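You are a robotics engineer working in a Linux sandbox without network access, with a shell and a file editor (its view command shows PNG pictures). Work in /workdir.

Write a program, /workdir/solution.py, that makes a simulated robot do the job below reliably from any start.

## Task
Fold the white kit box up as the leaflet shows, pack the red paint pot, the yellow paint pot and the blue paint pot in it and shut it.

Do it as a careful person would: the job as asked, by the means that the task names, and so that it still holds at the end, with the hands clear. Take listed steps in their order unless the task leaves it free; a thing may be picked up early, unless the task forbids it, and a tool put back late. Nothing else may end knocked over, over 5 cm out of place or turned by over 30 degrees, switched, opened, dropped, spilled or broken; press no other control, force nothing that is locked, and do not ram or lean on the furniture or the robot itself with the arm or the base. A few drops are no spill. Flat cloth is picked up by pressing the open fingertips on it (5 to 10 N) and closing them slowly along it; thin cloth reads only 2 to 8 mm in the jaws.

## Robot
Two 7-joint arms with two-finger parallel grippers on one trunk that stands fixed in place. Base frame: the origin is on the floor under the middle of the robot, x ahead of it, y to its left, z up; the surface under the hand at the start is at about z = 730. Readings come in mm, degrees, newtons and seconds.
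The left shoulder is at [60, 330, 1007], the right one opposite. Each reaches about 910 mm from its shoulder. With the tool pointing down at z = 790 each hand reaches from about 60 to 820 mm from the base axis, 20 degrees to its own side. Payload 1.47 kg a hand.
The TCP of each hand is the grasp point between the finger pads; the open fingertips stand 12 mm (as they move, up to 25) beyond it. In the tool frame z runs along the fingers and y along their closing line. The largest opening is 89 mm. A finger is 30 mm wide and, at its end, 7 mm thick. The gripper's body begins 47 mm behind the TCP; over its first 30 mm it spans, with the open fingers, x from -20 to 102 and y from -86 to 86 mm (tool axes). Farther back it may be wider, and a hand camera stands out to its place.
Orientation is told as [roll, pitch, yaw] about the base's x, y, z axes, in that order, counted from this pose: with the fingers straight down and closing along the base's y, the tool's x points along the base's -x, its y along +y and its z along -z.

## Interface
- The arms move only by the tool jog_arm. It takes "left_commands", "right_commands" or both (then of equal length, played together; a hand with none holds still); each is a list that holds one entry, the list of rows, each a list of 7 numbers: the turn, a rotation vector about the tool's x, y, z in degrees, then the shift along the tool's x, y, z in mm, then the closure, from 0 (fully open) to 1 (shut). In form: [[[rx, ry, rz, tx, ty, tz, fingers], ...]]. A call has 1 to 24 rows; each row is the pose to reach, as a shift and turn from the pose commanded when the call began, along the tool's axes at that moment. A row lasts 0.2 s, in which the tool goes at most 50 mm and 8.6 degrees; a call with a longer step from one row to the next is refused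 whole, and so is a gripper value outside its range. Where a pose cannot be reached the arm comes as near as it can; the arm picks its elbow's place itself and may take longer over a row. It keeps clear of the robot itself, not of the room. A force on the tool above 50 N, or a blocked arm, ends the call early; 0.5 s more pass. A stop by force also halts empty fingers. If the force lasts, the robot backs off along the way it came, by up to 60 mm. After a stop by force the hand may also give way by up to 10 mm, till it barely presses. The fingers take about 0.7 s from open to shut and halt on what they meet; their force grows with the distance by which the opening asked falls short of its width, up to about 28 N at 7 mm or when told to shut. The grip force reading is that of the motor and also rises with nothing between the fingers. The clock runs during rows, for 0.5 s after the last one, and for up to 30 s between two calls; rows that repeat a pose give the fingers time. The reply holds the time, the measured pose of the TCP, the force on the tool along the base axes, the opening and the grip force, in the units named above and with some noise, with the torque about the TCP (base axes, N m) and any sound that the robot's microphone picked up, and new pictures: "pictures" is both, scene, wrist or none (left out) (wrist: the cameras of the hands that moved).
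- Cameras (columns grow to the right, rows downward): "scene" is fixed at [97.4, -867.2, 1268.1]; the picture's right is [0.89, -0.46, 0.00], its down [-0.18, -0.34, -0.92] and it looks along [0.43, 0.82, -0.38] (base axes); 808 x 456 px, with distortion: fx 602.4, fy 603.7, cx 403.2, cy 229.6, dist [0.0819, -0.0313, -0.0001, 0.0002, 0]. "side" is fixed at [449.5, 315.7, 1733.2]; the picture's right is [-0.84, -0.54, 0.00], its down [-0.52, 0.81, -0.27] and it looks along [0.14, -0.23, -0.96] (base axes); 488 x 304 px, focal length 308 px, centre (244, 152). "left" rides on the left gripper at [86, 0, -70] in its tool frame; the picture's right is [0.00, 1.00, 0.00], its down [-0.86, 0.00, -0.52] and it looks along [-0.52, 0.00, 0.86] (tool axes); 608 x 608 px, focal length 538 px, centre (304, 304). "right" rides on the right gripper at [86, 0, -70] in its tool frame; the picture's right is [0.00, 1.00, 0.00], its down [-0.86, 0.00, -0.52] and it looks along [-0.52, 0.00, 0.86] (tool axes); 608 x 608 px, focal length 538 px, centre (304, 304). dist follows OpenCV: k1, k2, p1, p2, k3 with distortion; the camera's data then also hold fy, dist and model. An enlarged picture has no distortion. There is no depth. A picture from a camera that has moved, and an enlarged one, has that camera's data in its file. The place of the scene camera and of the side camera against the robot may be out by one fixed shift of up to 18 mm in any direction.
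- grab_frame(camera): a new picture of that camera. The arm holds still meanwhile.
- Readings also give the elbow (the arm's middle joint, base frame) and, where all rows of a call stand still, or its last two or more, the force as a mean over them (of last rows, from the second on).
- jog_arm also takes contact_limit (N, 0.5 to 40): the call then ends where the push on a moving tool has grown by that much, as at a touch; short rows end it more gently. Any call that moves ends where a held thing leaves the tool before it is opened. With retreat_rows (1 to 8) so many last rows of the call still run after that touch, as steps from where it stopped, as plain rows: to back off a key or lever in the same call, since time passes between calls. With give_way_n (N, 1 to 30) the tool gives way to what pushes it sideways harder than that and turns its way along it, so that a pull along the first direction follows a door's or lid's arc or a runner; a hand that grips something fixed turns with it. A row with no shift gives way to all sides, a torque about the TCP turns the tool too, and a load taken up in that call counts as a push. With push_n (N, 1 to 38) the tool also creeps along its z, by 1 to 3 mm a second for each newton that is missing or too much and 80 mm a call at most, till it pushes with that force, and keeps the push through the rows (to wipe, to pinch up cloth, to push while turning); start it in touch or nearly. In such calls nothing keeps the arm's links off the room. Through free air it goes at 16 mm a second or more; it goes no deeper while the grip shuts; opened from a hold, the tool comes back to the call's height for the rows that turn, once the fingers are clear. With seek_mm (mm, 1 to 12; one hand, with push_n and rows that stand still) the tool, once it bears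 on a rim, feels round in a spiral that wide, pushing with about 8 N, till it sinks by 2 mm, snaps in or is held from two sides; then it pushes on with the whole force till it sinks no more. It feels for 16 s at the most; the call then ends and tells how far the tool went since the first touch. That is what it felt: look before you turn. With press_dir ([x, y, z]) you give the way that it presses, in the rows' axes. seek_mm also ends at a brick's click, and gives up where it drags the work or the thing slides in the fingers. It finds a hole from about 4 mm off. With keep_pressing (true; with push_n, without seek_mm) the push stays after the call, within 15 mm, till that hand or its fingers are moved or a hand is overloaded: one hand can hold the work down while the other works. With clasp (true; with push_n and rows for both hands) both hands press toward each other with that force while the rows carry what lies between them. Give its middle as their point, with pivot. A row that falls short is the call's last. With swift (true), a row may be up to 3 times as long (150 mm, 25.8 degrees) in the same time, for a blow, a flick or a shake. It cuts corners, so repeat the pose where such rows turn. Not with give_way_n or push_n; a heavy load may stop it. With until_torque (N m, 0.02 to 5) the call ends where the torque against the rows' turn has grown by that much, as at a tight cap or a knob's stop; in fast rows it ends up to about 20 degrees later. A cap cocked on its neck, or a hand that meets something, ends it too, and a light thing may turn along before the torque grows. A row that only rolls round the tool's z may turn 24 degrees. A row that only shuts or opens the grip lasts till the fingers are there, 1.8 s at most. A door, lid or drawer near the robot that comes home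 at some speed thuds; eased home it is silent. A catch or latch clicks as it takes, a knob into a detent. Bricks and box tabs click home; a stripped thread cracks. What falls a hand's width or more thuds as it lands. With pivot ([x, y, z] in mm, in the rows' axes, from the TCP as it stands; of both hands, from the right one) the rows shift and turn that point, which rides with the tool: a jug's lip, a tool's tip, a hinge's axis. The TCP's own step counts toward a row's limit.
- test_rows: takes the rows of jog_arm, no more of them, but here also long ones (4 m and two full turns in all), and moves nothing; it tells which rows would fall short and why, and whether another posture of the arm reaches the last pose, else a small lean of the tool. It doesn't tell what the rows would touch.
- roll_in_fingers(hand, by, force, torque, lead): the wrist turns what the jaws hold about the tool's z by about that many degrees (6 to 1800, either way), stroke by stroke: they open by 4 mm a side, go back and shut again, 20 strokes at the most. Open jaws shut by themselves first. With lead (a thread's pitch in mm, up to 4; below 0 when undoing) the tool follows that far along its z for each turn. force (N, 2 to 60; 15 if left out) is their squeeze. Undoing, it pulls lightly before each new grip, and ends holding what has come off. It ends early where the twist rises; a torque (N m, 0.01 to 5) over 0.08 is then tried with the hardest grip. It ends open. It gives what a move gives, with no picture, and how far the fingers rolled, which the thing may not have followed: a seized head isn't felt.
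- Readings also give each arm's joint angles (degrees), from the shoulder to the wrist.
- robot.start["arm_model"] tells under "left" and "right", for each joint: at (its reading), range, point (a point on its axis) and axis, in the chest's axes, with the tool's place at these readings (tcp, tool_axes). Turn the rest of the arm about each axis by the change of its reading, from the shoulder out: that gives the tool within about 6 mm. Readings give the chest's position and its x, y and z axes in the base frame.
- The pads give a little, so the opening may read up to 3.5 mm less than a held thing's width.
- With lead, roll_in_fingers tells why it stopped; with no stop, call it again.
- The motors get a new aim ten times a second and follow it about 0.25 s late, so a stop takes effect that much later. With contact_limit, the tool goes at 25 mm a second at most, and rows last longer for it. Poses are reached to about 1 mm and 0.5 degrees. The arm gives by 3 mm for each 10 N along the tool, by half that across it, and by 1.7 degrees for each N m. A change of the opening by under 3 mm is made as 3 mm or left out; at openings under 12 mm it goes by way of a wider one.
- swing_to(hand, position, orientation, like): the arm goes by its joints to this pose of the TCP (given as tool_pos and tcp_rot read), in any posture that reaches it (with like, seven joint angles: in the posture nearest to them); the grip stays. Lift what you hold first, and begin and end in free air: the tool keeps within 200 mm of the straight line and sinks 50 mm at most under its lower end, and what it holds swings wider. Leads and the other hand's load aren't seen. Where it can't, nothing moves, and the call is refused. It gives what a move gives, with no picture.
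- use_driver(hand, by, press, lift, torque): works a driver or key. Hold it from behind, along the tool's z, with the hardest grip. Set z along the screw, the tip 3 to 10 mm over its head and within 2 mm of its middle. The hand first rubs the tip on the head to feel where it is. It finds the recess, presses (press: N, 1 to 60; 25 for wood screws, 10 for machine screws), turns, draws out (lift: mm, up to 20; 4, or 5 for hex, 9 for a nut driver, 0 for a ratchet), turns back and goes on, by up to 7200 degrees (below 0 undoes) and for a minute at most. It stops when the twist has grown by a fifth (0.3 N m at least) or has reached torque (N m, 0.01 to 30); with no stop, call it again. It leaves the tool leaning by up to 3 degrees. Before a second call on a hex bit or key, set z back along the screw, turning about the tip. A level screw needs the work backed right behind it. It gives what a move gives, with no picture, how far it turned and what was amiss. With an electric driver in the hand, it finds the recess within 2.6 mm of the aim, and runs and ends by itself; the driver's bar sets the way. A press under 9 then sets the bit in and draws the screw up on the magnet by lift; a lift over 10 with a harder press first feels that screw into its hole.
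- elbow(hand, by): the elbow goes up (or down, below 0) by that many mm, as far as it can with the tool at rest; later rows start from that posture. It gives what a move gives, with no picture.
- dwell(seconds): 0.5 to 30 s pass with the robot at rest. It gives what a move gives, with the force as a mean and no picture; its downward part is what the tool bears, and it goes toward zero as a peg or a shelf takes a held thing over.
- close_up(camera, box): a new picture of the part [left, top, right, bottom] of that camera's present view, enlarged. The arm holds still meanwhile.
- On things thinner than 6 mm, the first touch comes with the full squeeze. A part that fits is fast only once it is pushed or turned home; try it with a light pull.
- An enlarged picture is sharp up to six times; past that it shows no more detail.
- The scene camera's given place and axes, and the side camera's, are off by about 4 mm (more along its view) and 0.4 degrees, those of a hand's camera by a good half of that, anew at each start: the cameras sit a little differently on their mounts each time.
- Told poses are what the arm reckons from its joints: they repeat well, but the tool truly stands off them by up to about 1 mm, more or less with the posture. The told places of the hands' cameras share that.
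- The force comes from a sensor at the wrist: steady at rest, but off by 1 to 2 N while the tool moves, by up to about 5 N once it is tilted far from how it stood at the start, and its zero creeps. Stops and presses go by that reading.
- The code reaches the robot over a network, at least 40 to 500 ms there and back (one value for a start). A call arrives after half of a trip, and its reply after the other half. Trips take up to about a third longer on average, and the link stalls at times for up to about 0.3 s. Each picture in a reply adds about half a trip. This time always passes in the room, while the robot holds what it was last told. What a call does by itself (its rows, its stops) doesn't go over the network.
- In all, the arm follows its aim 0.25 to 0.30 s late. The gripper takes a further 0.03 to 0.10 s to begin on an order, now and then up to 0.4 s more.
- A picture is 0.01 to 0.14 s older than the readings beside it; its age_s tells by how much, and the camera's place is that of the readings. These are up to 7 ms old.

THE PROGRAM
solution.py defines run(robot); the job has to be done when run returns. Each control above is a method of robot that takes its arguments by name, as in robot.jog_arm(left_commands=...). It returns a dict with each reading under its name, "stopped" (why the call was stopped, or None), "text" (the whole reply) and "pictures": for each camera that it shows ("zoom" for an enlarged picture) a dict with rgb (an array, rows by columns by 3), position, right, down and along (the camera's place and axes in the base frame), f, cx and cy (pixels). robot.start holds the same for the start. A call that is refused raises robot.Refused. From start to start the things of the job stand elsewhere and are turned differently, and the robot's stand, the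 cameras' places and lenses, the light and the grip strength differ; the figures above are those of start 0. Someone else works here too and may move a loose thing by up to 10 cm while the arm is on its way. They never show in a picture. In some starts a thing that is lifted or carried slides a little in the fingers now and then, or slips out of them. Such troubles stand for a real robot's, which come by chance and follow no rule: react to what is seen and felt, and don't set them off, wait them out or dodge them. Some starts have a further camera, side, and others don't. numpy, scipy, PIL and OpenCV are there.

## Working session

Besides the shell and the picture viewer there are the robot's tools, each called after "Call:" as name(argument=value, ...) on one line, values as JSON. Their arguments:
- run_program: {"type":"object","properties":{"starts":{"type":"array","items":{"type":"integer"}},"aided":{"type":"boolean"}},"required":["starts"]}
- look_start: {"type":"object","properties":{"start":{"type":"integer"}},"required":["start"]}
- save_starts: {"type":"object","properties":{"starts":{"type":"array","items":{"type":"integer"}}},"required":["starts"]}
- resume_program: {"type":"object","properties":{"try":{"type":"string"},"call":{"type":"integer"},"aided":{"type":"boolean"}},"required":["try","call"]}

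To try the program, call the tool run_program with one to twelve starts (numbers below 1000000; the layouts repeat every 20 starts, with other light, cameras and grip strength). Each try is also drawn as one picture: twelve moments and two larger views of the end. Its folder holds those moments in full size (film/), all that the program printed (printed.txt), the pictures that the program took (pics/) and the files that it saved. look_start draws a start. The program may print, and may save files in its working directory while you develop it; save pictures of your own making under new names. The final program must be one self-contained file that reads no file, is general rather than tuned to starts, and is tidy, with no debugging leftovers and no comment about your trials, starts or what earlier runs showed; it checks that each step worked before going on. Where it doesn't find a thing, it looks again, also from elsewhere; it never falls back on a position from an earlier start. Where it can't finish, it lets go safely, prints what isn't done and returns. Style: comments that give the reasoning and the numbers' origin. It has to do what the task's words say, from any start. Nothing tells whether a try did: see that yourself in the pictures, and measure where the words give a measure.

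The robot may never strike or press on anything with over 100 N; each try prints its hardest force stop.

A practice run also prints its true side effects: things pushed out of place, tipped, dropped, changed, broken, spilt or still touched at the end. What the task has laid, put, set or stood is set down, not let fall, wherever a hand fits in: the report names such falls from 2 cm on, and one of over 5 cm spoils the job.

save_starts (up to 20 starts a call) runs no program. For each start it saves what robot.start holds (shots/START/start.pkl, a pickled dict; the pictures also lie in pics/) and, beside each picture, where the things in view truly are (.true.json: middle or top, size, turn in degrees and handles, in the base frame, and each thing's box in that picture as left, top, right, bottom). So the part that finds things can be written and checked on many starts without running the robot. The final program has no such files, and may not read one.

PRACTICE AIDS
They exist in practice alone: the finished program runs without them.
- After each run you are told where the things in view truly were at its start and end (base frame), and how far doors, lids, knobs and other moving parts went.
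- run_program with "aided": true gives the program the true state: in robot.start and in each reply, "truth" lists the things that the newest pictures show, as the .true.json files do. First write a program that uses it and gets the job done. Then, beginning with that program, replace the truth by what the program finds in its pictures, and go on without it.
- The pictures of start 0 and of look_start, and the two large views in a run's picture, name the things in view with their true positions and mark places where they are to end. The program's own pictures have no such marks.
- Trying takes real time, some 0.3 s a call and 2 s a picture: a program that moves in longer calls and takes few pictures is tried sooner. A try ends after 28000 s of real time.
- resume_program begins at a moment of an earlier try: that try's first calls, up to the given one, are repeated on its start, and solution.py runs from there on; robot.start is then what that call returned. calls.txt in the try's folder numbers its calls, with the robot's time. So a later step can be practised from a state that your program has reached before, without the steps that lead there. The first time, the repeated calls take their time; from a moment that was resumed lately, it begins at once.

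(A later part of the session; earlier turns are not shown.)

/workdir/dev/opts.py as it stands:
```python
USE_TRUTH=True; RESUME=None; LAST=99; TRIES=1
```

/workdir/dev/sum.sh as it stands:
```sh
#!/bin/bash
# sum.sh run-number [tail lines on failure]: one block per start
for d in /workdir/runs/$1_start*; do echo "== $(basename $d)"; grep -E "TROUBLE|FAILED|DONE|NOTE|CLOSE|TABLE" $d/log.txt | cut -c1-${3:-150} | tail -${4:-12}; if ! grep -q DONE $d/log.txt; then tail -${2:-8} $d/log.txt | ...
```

```bash
cd /workdir && dev/sum.sh 036
```

```text
== 036_start13
TABLE 300.0 641.0 ((430.0, 190.0), (430.0, 30.0)) {'red': array([ 652.4, -100.1,  730. ]), 'yellow': array([ 507.2, -224.7,  730. ]), 'blue': array([ 
 113 l sweep_ear<fold_ears [78.3 47.2 30.6] F [-0.6  0.2  0.3] w 0.0 q [ 121   37 -151] CLOSE 18
 120 l sweep_ear<fold_ears [-81.1  55.   29.5] F [-0.5 16.8  0.1] w 0.0 q [ 148   29 -155] CLOSE -0
 122 l sweep_ear<fold_ears [-65.4 104.2  90.4] F [-0.6  0.1  0.3] w 0.0 q [ 142   40 -166] CLOSE 6
 125 l sweep_ear<fold_ears [77.2 48.9 30.6] F [-0.4  3.9  0.9] w 0.0 q [ 113   40 -154] CLOSE -13
 127 l sweep_ear<fold_ears [ 64.2 105.3  89.8] F [-0.4 -0.1  0.2] w 0.0 q [ 114   47 -160] CLOSE -7
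TROUBLE a back ear does not stay in
FAILED fold in the back ears
 123 l sweep_ear<fold_ears [134.3 117.7  90.2] F [-1.  -0.2  0. ] w 0.0 q [  94   55 -160] 
 124 l sweep_ear<fold_ears [134.3 117.9  31.3] F [-0.4 -0.1  0.7] w 0.0 q [  96   47 -160] 
 125 l sweep_ear<fold_ears [77.2 48.9 30.6] F [-0.4  3.9  0.9] w 0.0 q [ 113   40 -154] CLOSE -13
 127 l sweep_ear<fold_ears [ 64.2 105.3  89.8] F [-0.4 -0.1  0.2] w 0.0 q [ 114   47 -160] CLOSE -7
 128 l watch<fold_ears [  0.3 142.3 282.2] F [-0.7  0.   0.4] w 88.7 q [  99   90 -124] 
LOOK 129 (467.0,70.0,-32.2) NS=85 FS=83 NBE=16 NFE=-8 FW=1 0.0s
TROUBLE a back ear does not stay in
FAILED fold in the back ears
== 036_start16
TABLE 354.0 707.0 ((np.float64(469.0), 190.0), (np.float64(469.0), 190.0)) {'red': array([ 508.8, -149.9,  730. ]), 'yellow': array([ 613.9, -134.7,  
 148 r sweep_ear<fold_ears [79.8 48.7 30. ] F [ 0.7 -0.4  1.1] w 0.0 q [  60   53 -110] CLOSE 10
 150 r sweep_ear<fold_ears [ 66.3 105.9  89.4] F [ 0.7 -0.5  0.1] w 0.0 q [  77   52 -112] CLOSE 20
 155 r sweep_ear<fold_ears [-71.7  52.   32.8] F [ 3.9 -5.3  4.1] w 0.0 q [  77   58 -111] CLOSE -8
 157 r sweep_ear<fold_ears [-62.4 104.6  89.8] F [ 0.2 -0.1  0.4] w 0.0 q [  80   62 -117] CLOSE -4
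 160 r sweep_ear<fold_ears [78.7 51.9 26.1] F [ -3.9 -13.2   0.9] w 0.0 q [  68   28 -112] CLOSE -27
 162 r sweep_ear<fold_ears [ 66.  105.2  89.8] F [ 0.9 -0.9  1. ] w 0.0 q [  82   28 -112] CLOSE -15
TROUBLE a back ear does not stay in
FAILED fold in the back ears
 158 r sweep_ear<fold_ears [143.6 118.6  90.3] F [ 0.9 -0.9  1. ] w 0.0 q [  49   42 -124] 
 159 r sweep_ear<fold_ears [143.6 118.1  30.3] F [ 1.4 -0.6  1.8] w 0.0 q [  48   36 -123] 
 160 r sweep_ear<fold_ears [78.7 51.9 26.1] F [ -3.9 -13.2   0.9] w 0.0 q [  68   28 -112] CLOSE -27
 162 r sweep_ear<fold_ears [ 66.  105.2  89.8] F [ 0.9 -0.9  1. ] w 0.0 q [  82   28 -112] CLOSE -15
 163 r watch<fold_ears [  2.1 142.  281.8] F [2.3 0.5 0.6] w 88.7 q [ 64  71 -77] 
LOOK 164 (500.0,283.0,29.8) NS=69 FS=83 NBE=91 FBE=6 NFE=-9 FFE=-1 0.0s
TROUBLE a back ear does not stay in
FAILED fold in the back ears
== 036_start6
TABLE 453.0 851.0 ((np.float64(568.0), 190.0), (np.float64(568.0), 30.0)) {'red': array([ 518.6, -149.2,  730. ]), 'yellow': array([763.8,   2.3, 730.
 138 l sweep_ear<fold_ears [-77.6  48.8  30.2] F [ 1.  -0.1  0.6] w 0.0 q [ 116   40 -160] CLOSE 15
 143 l sweep_ear<fold_ears [76.9 52.1 30.9] F [-1.1  4.5  0.4] w 0.0 q [  87   41 -155] CLOSE -19
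 145 l sweep_ear<fold_ears [ 64.7 107.7  90. ] F [0.3 0.  0.1] w 0.0 q [  84   48 -162] CLOSE -11
TROUBLE the fingers have not got under the front flap
FAILED fold and lock the front wall
 225 r load<prise_front [  -1.  -212.2    0.4] F [-5.  -8.6  6.6] w 0.0 q [114  38 -20] 
 226 r prise_front<fold_front [  -0.7 -186.4   46.8] F [-5.5 -9.7 10.7] w 0.0 q [108  46 -20] 
 227 r prise_front<fold_front [  -1.1 -227.1   59.8] F [ 0.1 -0.9  0. ] w 0.0 q [117  43 -23] 
 228 r roll_over<fold_front [  34.9 -214.7    9.1] F [ 1.4 -1.9  9.3] w 0.0 q [126  -1 -34] 
 229 r roll_over<fold_front [  40.1 -188.6   19.2] F [-10.2 -18.7  12.8] w 0.0 q [123   0 -26] 
 230 r roll_over<fold_front [  33.6 -214.2   15.7] F [-0.1 -1.   0.1] w 0.0 q [127   0 -34] 
TROUBLE the fingers have not got under the front flap
FAILED fold and lock the front wall
== 036_start8
TABLE 252.0 644.0 ((430.0, 190.0), (430.0, 30.0)) {'red': array([ 640.5, -173.3,  730. ]), 'yellow': array([ 329.8, -147.6,  730. ]), 'blue': array([ 
 113 l sweep_ear<fold_ears [78.8 47.3 30.2] F [-0.6  0.7  0.1] w 0.0 q [ 121   37 -144] CLOSE 9
 115 l sweep_ear<fold_ears [ 65.3 105.5  89.4] F [ 0.  -0.1  0.1] w 0.0 q [ 123   44 -152] CLOSE 15
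  NOTE stops so far: 1, the hardest at 50 N
  NOTE stopped in row 2 (right hand): the force on the tool passed its limit at 50 N (the readings are from after the stop); the commanded pose is now
TROUBLE the right arm stopped: stopped in row 2 (right hand): the force on the tool passed its limit at 50 N (the readings are from after the stop); t
FAILED fold in the front ears
LOOK 127 (458.0,148.0,-11.8) NS=73 FS=71 NBE=93 FBE=83 NFE=-9 0.0s
 128 r sweep_ear<fold_ears [-134.  -119.5   89.1] F [-0.5 -0.7 -0.4] w 0.0 q [129  43 -83] 
 129 r sweep_ear<fold_ears [-141.  -118.2   41.9] F [-17.5  -9.5  30.7] w 0.0 q [131  36 -80] 
  NOTE stops so far: 1, the hardest at 50 N
  NOTE stopped in row 2 (right hand): the force on the tool passed its limit at 50 N (the readings are from after the stop); the commanded pose is now
 130 r sweep_ear<fold_ears [-138.6 -115.9   43.1] F [-1.3  0.3  2.6] w 0.0 q [130  36 -80] 
TROUBLE the right arm stopped: stopped in row 2 (right hand): the force on the tool passed its limit at 50 N (the readings are from after the stop); t
FAILED fold in the front ears
17:17
```

```bash
cd /workdir && ls && wc -l dev/p*.py dev/h.py
```

```text
dev
pics
runs
shots
solution.py
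start0
  230 dev/p1_arms.py
  204 dev/p2_sight.py
    0 dev/p2b_fit.py
  760 dev/p3_steps.py
  100 dev/h.py
 1294 total
```

```bash
cd /workdir && cat dev/p1_arms.py
```

```text
"""Fold the white kit box as its leaflet shows, pack the three paint pots and shut it.

Lengths are in mm, angles in degrees, forces in N.

The blank lies flat, so no flap can be gripped at first. One hand therefore pins the card to the
table while the other prises a flap up by its cut edge. A crease keeps only a little over half of
what it is bent by, so each is bent well past the angle at which it is to stay. The hand cameras
fit a jointed model of the box before and after every step: that finds a box which has been moved,
and shows whether the step has worked.
"""
import cv2
import numpy as np
from scipy.spatial.transform import Rotation

TABLE = 730.0                                   # height of the table top, as the task gives it
UP = np.array([0.0, 0.0, 1.0])


class Trouble(Exception):
    """A step has not worked."""


def turn(axis, degrees):
    axis = np.asarray(axis, float)
    return Rotation.from_rotvec(axis / np.linalg.norm(axis) * np.radians(degrees)).as_matrix()


def cos(degrees):
    return np.cos(np.radians(degrees))


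def sin(degrees):
    return np.sin(np.radians(degrees))


# --------------------------------------------------------------------------------------- the arms

DOWN_POSE = np.diag([-1.0, 1.0, -1.0])          # the tool's axes at roll, pitch and yaw 0
OPENING = 88.9                                  # what the open fingers read
HALF_WIDE, HALF_THICK = 15.3, 6.0               # the two shut fingertips together, along tool x and y
TCP_TO_WRIST = 247.0                            # from the arm model, as are the next two
WRIST_OFFSET, WRIST_REACH = 76.0, 625.0         # the reach stops some 15 mm short of a straight arm
LENS = np.array([86.0, 0.0, -70.0])             # a hand camera's place and line of sight, in tool axes
SIGHT = np.array([-0.5174, 0.0, 0.8557])
SIGHT_SLANT = 31.2                              # the angle between that line and the fingers
# Fitted to how far the tool yields when it presses on the table (N mm per radian).
JOINT_SPRINGS = 1e3 * np.array([2500.0, 1200.0, 750.0, 750.0, 2500.0, 2500.0, 2500.0])


def tip_length(width):
    """How far the fingertips stand beyond the TCP: they swing on links 55 mm long."""
    return np.sqrt(55.0 ** 2 - (width / 2 - 9.3) ** 2) - 29.7


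class Hand:
    """One arm. A pose is (the middle between the fingertips, the tool's axes, the opening)."""

    def __init__(self, job, name):
        self.job, self.name = job, name
        self.side = 1 if name == "left" else -1
        self.shoulder = np.array([60.0, 330.0 * self.side, 1007.0])
        self.model = job.robot.start["arm_model"][name]
        self.width = float(np.clip(self.read("width"), 0.0, OPENING))
        self.mount = np.zeros(6)                # the camera's error on its mount: shift, turn
        self.unloaded = None                    # while it presses: where it would just hover
        self.sync()

    def read(self, what):
        return np.array(self.job.reply[f"{self.name}_{what}"], float)

    def force(self):
        return self.read("wrist_force")

    def measured(self):
        rotation = Rotation.from_euler("xyz", self.read("tcp_rot"), degrees=True).as_matrix()
        return self.read("tool_pos"), rotation @ DOWN_POSE

    def sync(self):
        """Rows count from the commanded pose; after a stop that is the measured one."""
        self.tcp, self.axes = self.measured()

    def tip(self):
        tcp, axes = self.measured()
        return tcp + axes[:, 2] * tip_length(self.width)

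    def aim(self):
        return self.tcp + self.axes[:, 2] * tip_length(self.width)

    def links(self):
        """A point on each joint's axis, the axes' directions and the tip, from the arm model."""
        rotation, offset, points, directions = np.eye(3), np.zeros(3), [], []
        for point, axis, at, now in zip(self.model["point"], self.model["axis"], self.model["at"],
                                        self.read("joint angles")):
            points.append(rotation @ point + offset)
            directions.append(rotation @ axis)
            step = turn(directions[-1], now - at)
            rotation, offset = step @ rotation, step @ (offset - points[-1]) + points[-1]
        tip = rotation @ (self.model["tcp"] + np.array(self.model["tool_axes"][2]) * tip_length(self.width))
        chest = np.array(self.job.robot.start["chest position"])
        return np.array(points) + chest, np.array(directions), tip + offset + chest

    def give(self):
        """How far the tip yields to a force (mm per N, base axes): joints and tool are springs."""
        points, directions, tip = self.links()
        levers = np.cross(directions, tip - points)
        return levers.T @ (levers / JOINT_SPRINGS[:, None]) + self.axes @ np.diag([0.17, 0.17, 0.3]) @ self.axes.T

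    def lean_and_yaw(self, axes):
        """Split an orientation, counting the yaw the way round that the last joint can turn."""
        across = np.cross(-UP, axes[:, 2])
        lean = across / np.sinc(np.arccos(np.clip(-axes[2, 2], -1.0, 1.0)) / np.pi)
        upright = Rotation.from_rotvec(-lean).as_matrix() @ axes
        yaw = np.degrees(np.arctan2(-upright[0, 1], upright[1, 1]))
        return lean, self.side * ((self.side * yaw + 30.0) % 360.0 - 30.0)

    def spread(self, way, step):
        """One pose for each row: at most `step` apart, and 7.4 degrees, so a call turns under 180."""
        rows, tcp, width = [], self.tcp, self.width
        lean, yaw = self.lean_and_yaw(self.axes)
        for tip, axes, to_width in way:
            to_tcp = tip - axes[:, 2] * tip_length(to_width)
            to_lean, to_yaw = self.lean_and_yaw(axes)
            angle = np.degrees(np.linalg.norm(to_lean - lean)) + abs(to_yaw - yaw)
            count = max(1, int(np.ceil(max(np.linalg.norm(to_tcp - tcp) / step, angle / 7.4))))
            for share in np.arange(1, count + 1) / count:
                rotation = Rotation.from_rotvec(lean + share * (to_lean - lean)).as_matrix()
                rows.append((tcp + share * (to_tcp - tcp),
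                             rotation @ turn(UP, yaw + share * (to_yaw - yaw)) @ DOWN_POSE,
                             width + share * (to_width - width)))
            tcp, lean, yaw, width = to_tcp, to_lean, to_yaw, to_width
        return rows

    def go(self, way, step=30.0, settle=0, touch=None):
        """Pass through these poses, `step` mm a row, and stand for `settle` rows at the last.

        With `touch` (N) the move ends at a contact and returns True. Such a stop slackens both
        arms, so it is of no use while the other hand presses."""
        poses = self.spread(way, step)
        poses += poses[-1:] * settle
        for first in range(0, len(poses), 24):
            part = poses[first:first + 24]
            rows = [[*np.degrees(Rotation.from_matrix(self.axes.T @ axes).as_rotvec()).tolist(),
                     *(self.axes.T @ (tcp - self.tcp)).tolist(), float(np.clip(1 - width / OPENING, 0, 1))]
                    for tcp, axes, width in part]
            limit = {"contact_limit": touch} if touch else {}
            reply = self.job.call("jog_arm", **{f"{self.name}_commands": [rows]}, pictures="none", **limit)
            self.tcp, self.axes, self.width = part[-1]
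            if reply["stopped"]:
                for hand in self.job.hands.values():
                    hand.sync()
                if touch:
                    return True
                raise Trouble(f"the {self.name} arm stopped: {reply['stopped']}")
            if "out of reach" in reply["text"]:
                self.sync()
                raise Trouble(f"the {self.name} hand cannot reach its place")
        return False

    def shift(self, by, step=30.0, **options):
        return self.go([(self.aim() + by, self.axes, self.width)], step, **options)

    def grip(self, width):
        """Open or shut the fingers with their tips kept in place."""
        self.go([(self.aim(), self.axes, width)], settle=4)

    def travel(self, tip, axes, width):
        """Go to a pose in free air, first rising over the box's walls."""
        here = self.aim()
        rise = [(here + (TABLE + 95.0 - here[2]) * UP, self.axes, self.width)] if here[2] < TABLE + 85.0 else []
        self.go(rise + [(tip, axes, width)], 45.0)

    def lean_to_reach(self, points, axes, wrist=(0.0, 0.0, -TCP_TO_WRIST - 24.5)):
        """Lean the tool toward its shoulder until the wrist is within reach at all these points."""
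        for lean in np.arange(0.0, 41.0, 2.0):
            leant = turn(np.cross(UP, self.shoulder - points[0]), lean) @ axes
            arms = np.array(points) + leant @ wrist - self.shoulder
            along = arms @ leant[:, 2]
            if np.hypot(np.sqrt((arms ** 2).sum(1) - along ** 2) - WRIST_OFFSET, along).max() < WRIST_REACH:
                break
        return leant

    def face(self, target, axes, distance):
        """Aim the camera at a point from that distance, with the fingers open and out of the picture."""
        tcp = -distance * SIGHT - LENS
        axes = self.lean_to_reach([target], axes, tcp - [0.0, 0.0, TCP_TO_WRIST])
        tip = target + axes @ (tcp + [0.0, 0.0, tip_length(OPENING)])
        if np.linalg.norm(tip - self.aim()) > 25.0 or not np.allclose(axes, self.axes, atol=0.1):
            self.travel(tip, axes, OPENING)

    def press(self, wanted):
        """From 4 mm over the card, press until the tool feels this force."""
        free = self.force()
        self.unloaded = self.aim()
        self.shift(-6.5 * UP, 3.5, settle=1)
        for _ in range(7):
            felt = self.force() - free
            missing = wanted - felt
            if abs(missing[2]) < 0.12 * wanted[2] + 0.8 and np.hypot(*missing[:2]) < 2.5:
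                return
            self.shift(-self.give() @ missing if felt[2] > 1.5 else -2.5 * UP, 5.0, settle=1)
        if (self.force() - free)[2] < 0.7 * wanted[2]:
            raise Trouble("the card gives way under the holding hand")

    def unpress(self):
        """Take the load off the way it was put on, so that the fingers do not drag the card."""
        if self.unloaded is not None:
            spot, self.unloaded = self.unloaded, None
            self.go([(spot, self.axes, self.width), (spot + 8.0 * UP, self.axes, self.width)], 5.0)


class Place:
    """Axes on the table: u points away from the robot, v toward the working hand's side, z up.

    For the right hand they are mirrored, so one description of a move serves either hand."""

    def __init__(self, job, centre, yaw, side):
        self.origin, self.side = np.array([centre[0], centre[1], TABLE]), side
        self.axes = turn(UP, yaw) @ np.diag([1.0, side, 1.0])
        self.u, self.v = self.axes[:, 0], self.axes[:, 1]
        self.worker, self.holder = (job.hands[name] for name in ("left", "right")[::side])

    def point(self, u, v, z=0.0):
        return self.origin + self.axes @ np.array([u, v, z], float)

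    def tool(self, yaw, lean_v=0.0, lean_u=0.0):
        """Yaw 0 has the camera toward the robot, 90 toward -v; leans tip the wrist toward +v and +u."""
        rotation = turn([0, 1, 0], lean_u) @ turn([1, 0, 0], -lean_v) @ turn(UP, yaw)
        return self.axes @ rotation @ DOWN_POSE @ np.diag([1.0, self.side, 1.0])
```

```bash
cd /workdir && cat dev/p2_sight.py
```

```text
# ---------------------------------------------------------------------------------------- the box

# The blank as measured in pictures, from the middle of its base: u across, v toward the lid.
CARD = 2.7
SIDE_U, WALL_V, EAR_V = 96.5, 86.5, 83.2        # creases of the sides, of the two walls, of the ears
WALL_HIGH, WALL_TOP, INNER_WALL = 53.1, 7.0, 51.4
WING_U, LID_LONG = 91.9, 163.7
LID_V = WALL_V + WALL_HIGH
FLAP_V = LID_V + LID_LONG
SIGNS = {"near": -1, "far": 1}                  # along u, as the robot sees the box


def blank_panels():
    """name: (parent, a point on its crease, the way it points when flat, its flat outline)."""
    def across(half, v, to_half, to_v):
        return [(half, v), (to_half, to_v), (-to_half, to_v), (-half, v)]

    top_v, inner_v = -LID_V, -LID_V - WALL_TOP
    edge_v = inner_v - INNER_WALL
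    panels = {
        "base": (None, (0, 0), (0, 1), across(SIDE_U, -WALL_V, SIDE_U, WALL_V)),
        "front wall": ("base", (0, -WALL_V), (0, -1), across(97, -WALL_V, 97, top_v)),
        "wall top": ("front wall", (0, top_v), (0, -1), across(95, top_v, 93, inner_v)),
        "inner wall": ("wall top", (0, inner_v), (0, -1), across(93, inner_v, 90, edge_v)),
        "back wall": ("base", (0, WALL_V), (0, 1), across(96, WALL_V, 96, LID_V)),
        "lid": ("back wall", (0, LID_V), (0, 1), across(WING_U, LID_V, WING_U, FLAP_V)),
        "flap": ("lid", (0, FLAP_V), (0, 1), across(86.5, FLAP_V, 75, 349)),
    }
    ear = np.array([(99.5, EAR_V), (147.5, EAR_V), (147.5, 124), (137.3, 143.5), (99.5, 143.5)])
    wing = np.array([(WING_U, 146.5), (100.7, 148.7), (109, 153.7), (118, 163.3), (127.3, 177.7),
                     (136.5, 195.3), (136.5, 279.5), (WING_U, 297.3)])
    side = np.array([(SIDE_U, -EAR_V), (149.5, -EAR_V), (149.5, EAR_V), (SIDE_U, EAR_V)])
    tab = np.array([(35, edge_v), (70, edge_v), (68, -201), (37, -201)])
    for which, sign in SIGNS.items():
        panels[f"{which} side"] = ("base", (sign * SIDE_U, 0), (sign, 0), side * [sign, 1])
        panels[f"{which} back ear"] = (f"{which} side", (0, EAR_V), (0, 1), ear * [sign, 1])
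        panels[f"{which} front ear"] = (f"{which} side", (0, -EAR_V), (0, -1), ear * [sign, -1])
        panels[f"{which} wing"] = ("lid", (sign * WING_U, 0), (sign, 0), wing * [sign, 1])
        panels[f"{which} tab"] = ("inner wall", (0, edge_v), (0, -1), tab * [sign, 1])
    return panels


PANELS = blank_panels()


class Box:
    """Where the box stands and how far each crease is folded. The lid lies toward y * side."""

    def __init__(self, centre, yaw, side, angles=None):
        self.centre, self.yaw, self.side = np.array(centre, float), float(yaw), side
        self.angles = dict(angles or dict.fromkeys(PANELS, 0.0))

    def moved(self, centre, yaw):
        return Box(centre, yaw, self.side, self.angles)

    def bent(self, angles):
        return Box(self.centre, self.yaw, self.side, {**self.angles, **angles})

    def points(self, flat):
        """Points (u, v) of the box's frame on the table."""
        flat = np.asarray(flat, float) * [1, self.side]
        return np.c_[self.centre + flat @ turn(UP, self.yaw)[:2, :2].T, np.full(len(flat), TABLE)]

    def slabs(self):
        """Each panel's corners in space: those of its lower face, then those of its upper."""
        frames = {None: (turn(UP, self.yaw) @ np.diag([1.0, self.side, 1.0]), np.append(self.centre, TABLE))}
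        slabs = []
        for name, (parent, crease, out, outline) in PANELS.items():
            rotation, offset = frames[parent]
            fold, pivot = turn((out[1], -out[0], 0), self.angles[name]), np.append(crease, CARD / 2)
            frames[name] = rotation, offset = rotation @ fold, offset + rotation @ (pivot - fold @ pivot)
            slabs.append(np.array([[(u, v, z) for u, v in outline] for z in (0.0, CARD)]) @ rotation.T + offset)
        return slabs

    def distance(self, other):
        """How far the box has gone, a degree counting as 3 mm: that is what it moves the flaps."""
        return np.linalg.norm(self.centre - other.centre) + 3.0 * abs(self.yaw - other.yaw)


# ------------------------------------------------------------------------------------------- sight

CELL = 3.0                                      # the plan of the table: rows run along x, columns along y
PLAN = np.stack(np.meshgrid(np.arange(150.0, 990.0, CELL), np.arange(-570.0, 750.0, CELL), TABLE,
                            indexing="ij"), axis=-1)[:, :, 0]
POT_RADIUS, POT_HIGH = 23.0, 29.0
POTS = ("red", "yellow", "blue")
# Balls (x, y, z, radius in tool axes) that cover a hand from its palm to its wrist, and its camera.
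HAND_BALLS = [(0, 28, -45, 36), (0, -28, -45, 36), (0, 0, -80, 58), (-10, 0, -115, 58), (0, 0, -160, 60),
              (0, 0, -205, 62), (0, 0, -250, 70), (92, 0, -80, 38), (70, 0, -110, 26), (48, 0, -130, 26)]
ARM_RADIUS = 85.0                               # covers the forearm and the upper arm


def cells(points):
    """Column and row on the plan."""
    return ((np.asarray(points)[..., :2] - PLAN[0, 0, :2]) / CELL)[..., ::-1]


def fill(shape, outlines):
    """A mask of the convex hulls of these sets of (column, row)."""
    mask = np.zeros(shape, np.uint8)
    for outline in outlines:
        cv2.fillConvexPoly(mask, cv2.convexHull(np.round(outline * 16).astype(np.int32)), 1, shift=4)
    return mask


def clearance(free):
    """For each cell of the plan, how far it is from the nearest that is not free."""
    return CELL * cv2.distanceTransform(free.astype(np.uint8), cv2.DIST_L2, 5)


class Picture:
    """What a hand's camera sees now, and which pixels the robot itself hides."""

    def __init__(self, hand):
        data = hand.job.robot.grab_frame(camera=hand.name)["pictures"][hand.name]
        self.hand, self.rgb = hand, np.asarray(data["rgb"], np.float32)
        self.position = np.array(data["position"], float)
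        self.axes = np.array([data["right"], data["down"], data["along"]], float)
        self.focal, self.middle = data["f"], np.array([data["cx"], data["cy"]]) - 0.5
        self.seen = np.ones(self.rgb.shape[:2], np.uint8)
        for centre, radius in self.robot_balls():
            depth = (centre - self.position) @ self.axes[2]
            if depth > radius:
                size = self.focal * radius * np.linalg.norm(centre - self.position) / depth ** 2
                cv2.circle(self.seen, np.round(self.project(centre)).astype(int).tolist(), int(size), 0, -1)

    def robot_balls(self):
        for hand in self.hand.job.hands.values():
            tcp, axes = hand.measured()
            half, length = hand.read("width") / 2, tip_length(hand.read("width"))
            balls = [(x, sign * (half + y), length - z, radius) for sign in (1, -1) for x in (9, -9)
                     for y, z, radius in ((3, 5, 10), (5, 18, 12), (6, 32, 13), (12, 48, 18))]
            if hand is not self.hand:
                balls += HAND_BALLS + [(0, sign * (half + 28), length - 66, 26) for sign in (1, -1)]
                joints = hand.links()[0]
                for a, b in ((joints[1], joints[3]), (joints[3], joints[5])):
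                    yield from ((point, ARM_RADIUS) for point in np.linspace(a, b, 8))
            yield from ((tcp + axes @ ball[:3], ball[3]) for ball in balls)

    def lens(self, mount=None):
        """The camera's place and axes, put right for its error on the mount."""
        mount = self.hand.mount if mount is None else mount
        return self.position + mount[:3] @ self.axes, Rotation.from_rotvec(mount[3:], degrees=True).as_matrix() @ self.axes

    def project(self, points, mount=None):
        position, axes = self.lens(mount)
        local = (points - position) @ axes.T
        return self.middle + self.focal * local[..., :2] / np.maximum(local[..., 2:], 1.0)

    def on_level(self, pixels, height):
        """Where the rays through these pixels meet that height."""
        position, axes = self.lens()
        rays = (np.asarray(pixels) - self.middle) / self.focal @ axes[:2] + axes[2]
        return position + rays * (height - position[2]) / rays[..., 2:]

    def sample(self, image, pixels):
        """The image's values at these pixels (an array of rows); 0 outside it."""
        return cv2.remap(image, pixels.astype(np.float32), None, cv2.INTER_LINEAR)

    def table_top(self):
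        """Where the green top shows. All else is grey or white, whatever the colour cast."""
        red, green, blue = cv2.split(cv2.GaussianBlur(self.rgb, (0, 0), 2.0) + 10.0)
        greenness = np.clip(128.0 + 200.0 * np.log(green / red), 0, 255).astype(np.uint8)
        limit, _ = cv2.threshold(greenness[self.seen > 0], 0, 1, cv2.THRESH_OTSU)
        return ((greenness > limit) & (blue < 1.3 * green) & (self.seen > 0)).astype(np.uint8)

    def pots(self):
        """The pots in view, by their lids: discs of a strong colour and of the right size."""
        red, green, blue = cv2.split(cv2.GaussianBlur(self.rgb, (0, 0), 1.0) + 8.0)
        lids = {"red": (red > 1.6 * green) & (red > 1.4 * blue) & (green < 1.35 * blue),
                "yellow": (red > 1.6 * blue) & (green > 1.55 * blue) & (red < 1.5 * green) & (green > 90),
                "blue": (blue > 1.4 * green) & (blue > 1.8 * red)}
        found = {}
        for colour, mask in lids.items():
            mask = cv2.morphologyEx(mask.astype(np.uint8), cv2.MORPH_OPEN, np.ones((5, 5), np.uint8))
            for outline in cv2.findContours(mask, cv2.RETR_EXTERNAL, cv2.CHAIN_APPROX_NONE)[0]:
                # The lid's coloured rim shows too, so its outline is taken 3 mm under the top.
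                rim = self.on_level(outline[:, 0], TABLE + POT_HIGH - 3.0)[:, :2].astype(np.float32)
                centre, radius = cv2.minEnclosingCircle(rim)
                if 0.85 < radius / POT_RADIUS < 1.3 and cv2.contourArea(rim) > 0.72 * np.pi * radius ** 2:
                    found[colour] = np.append(centre, TABLE)
        return found


class TableTop:
    """The bare part of the table, its near edge, and how far back the leaflet leaves it free."""

    def __init__(self, pictures, box, pots):
        bare = np.max([picture.sample(picture.table_top(), picture.project(PLAN)) for picture in pictures], axis=0)
        bare = cv2.morphologyEx(bare, cv2.MORPH_OPEN, np.ones((3, 3), np.uint8))
        rows = np.flatnonzero(bare.sum(axis=1) * CELL > 200.0)
        if not len(rows):
            raise Trouble("the table is not to be seen")
        self.edge = PLAN[rows[0], 0, 0] - CELL
        bare |= fill(bare.shape, [cells(slab.reshape(-1, 3)) for slab in box.slabs()])
        for pot in pots.values():
            cv2.circle(bare, np.round(cells(pot)).astype(int).tolist(), int(45.0 / CELL), 1, -1)
        bare[:rows[0]] = 0
        self.bare = cv2.morphologyEx(bare, cv2.MORPH_CLOSE, np.ones((7, 7), np.uint8))    # flecks of paint
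        # The hands work behind the box from y = 150 to 330.
        lane = self.bare[rows[0] + int(200.0 / CELL):, (PLAN[0, :, 1] > 150.0) & (PLAN[0, :, 1] < 330.0)]
        self.back = PLAN[rows[0], 0, 0] + 200.0 + CELL * np.cumprod(lane.mean(axis=1) > 0.9).sum()
```

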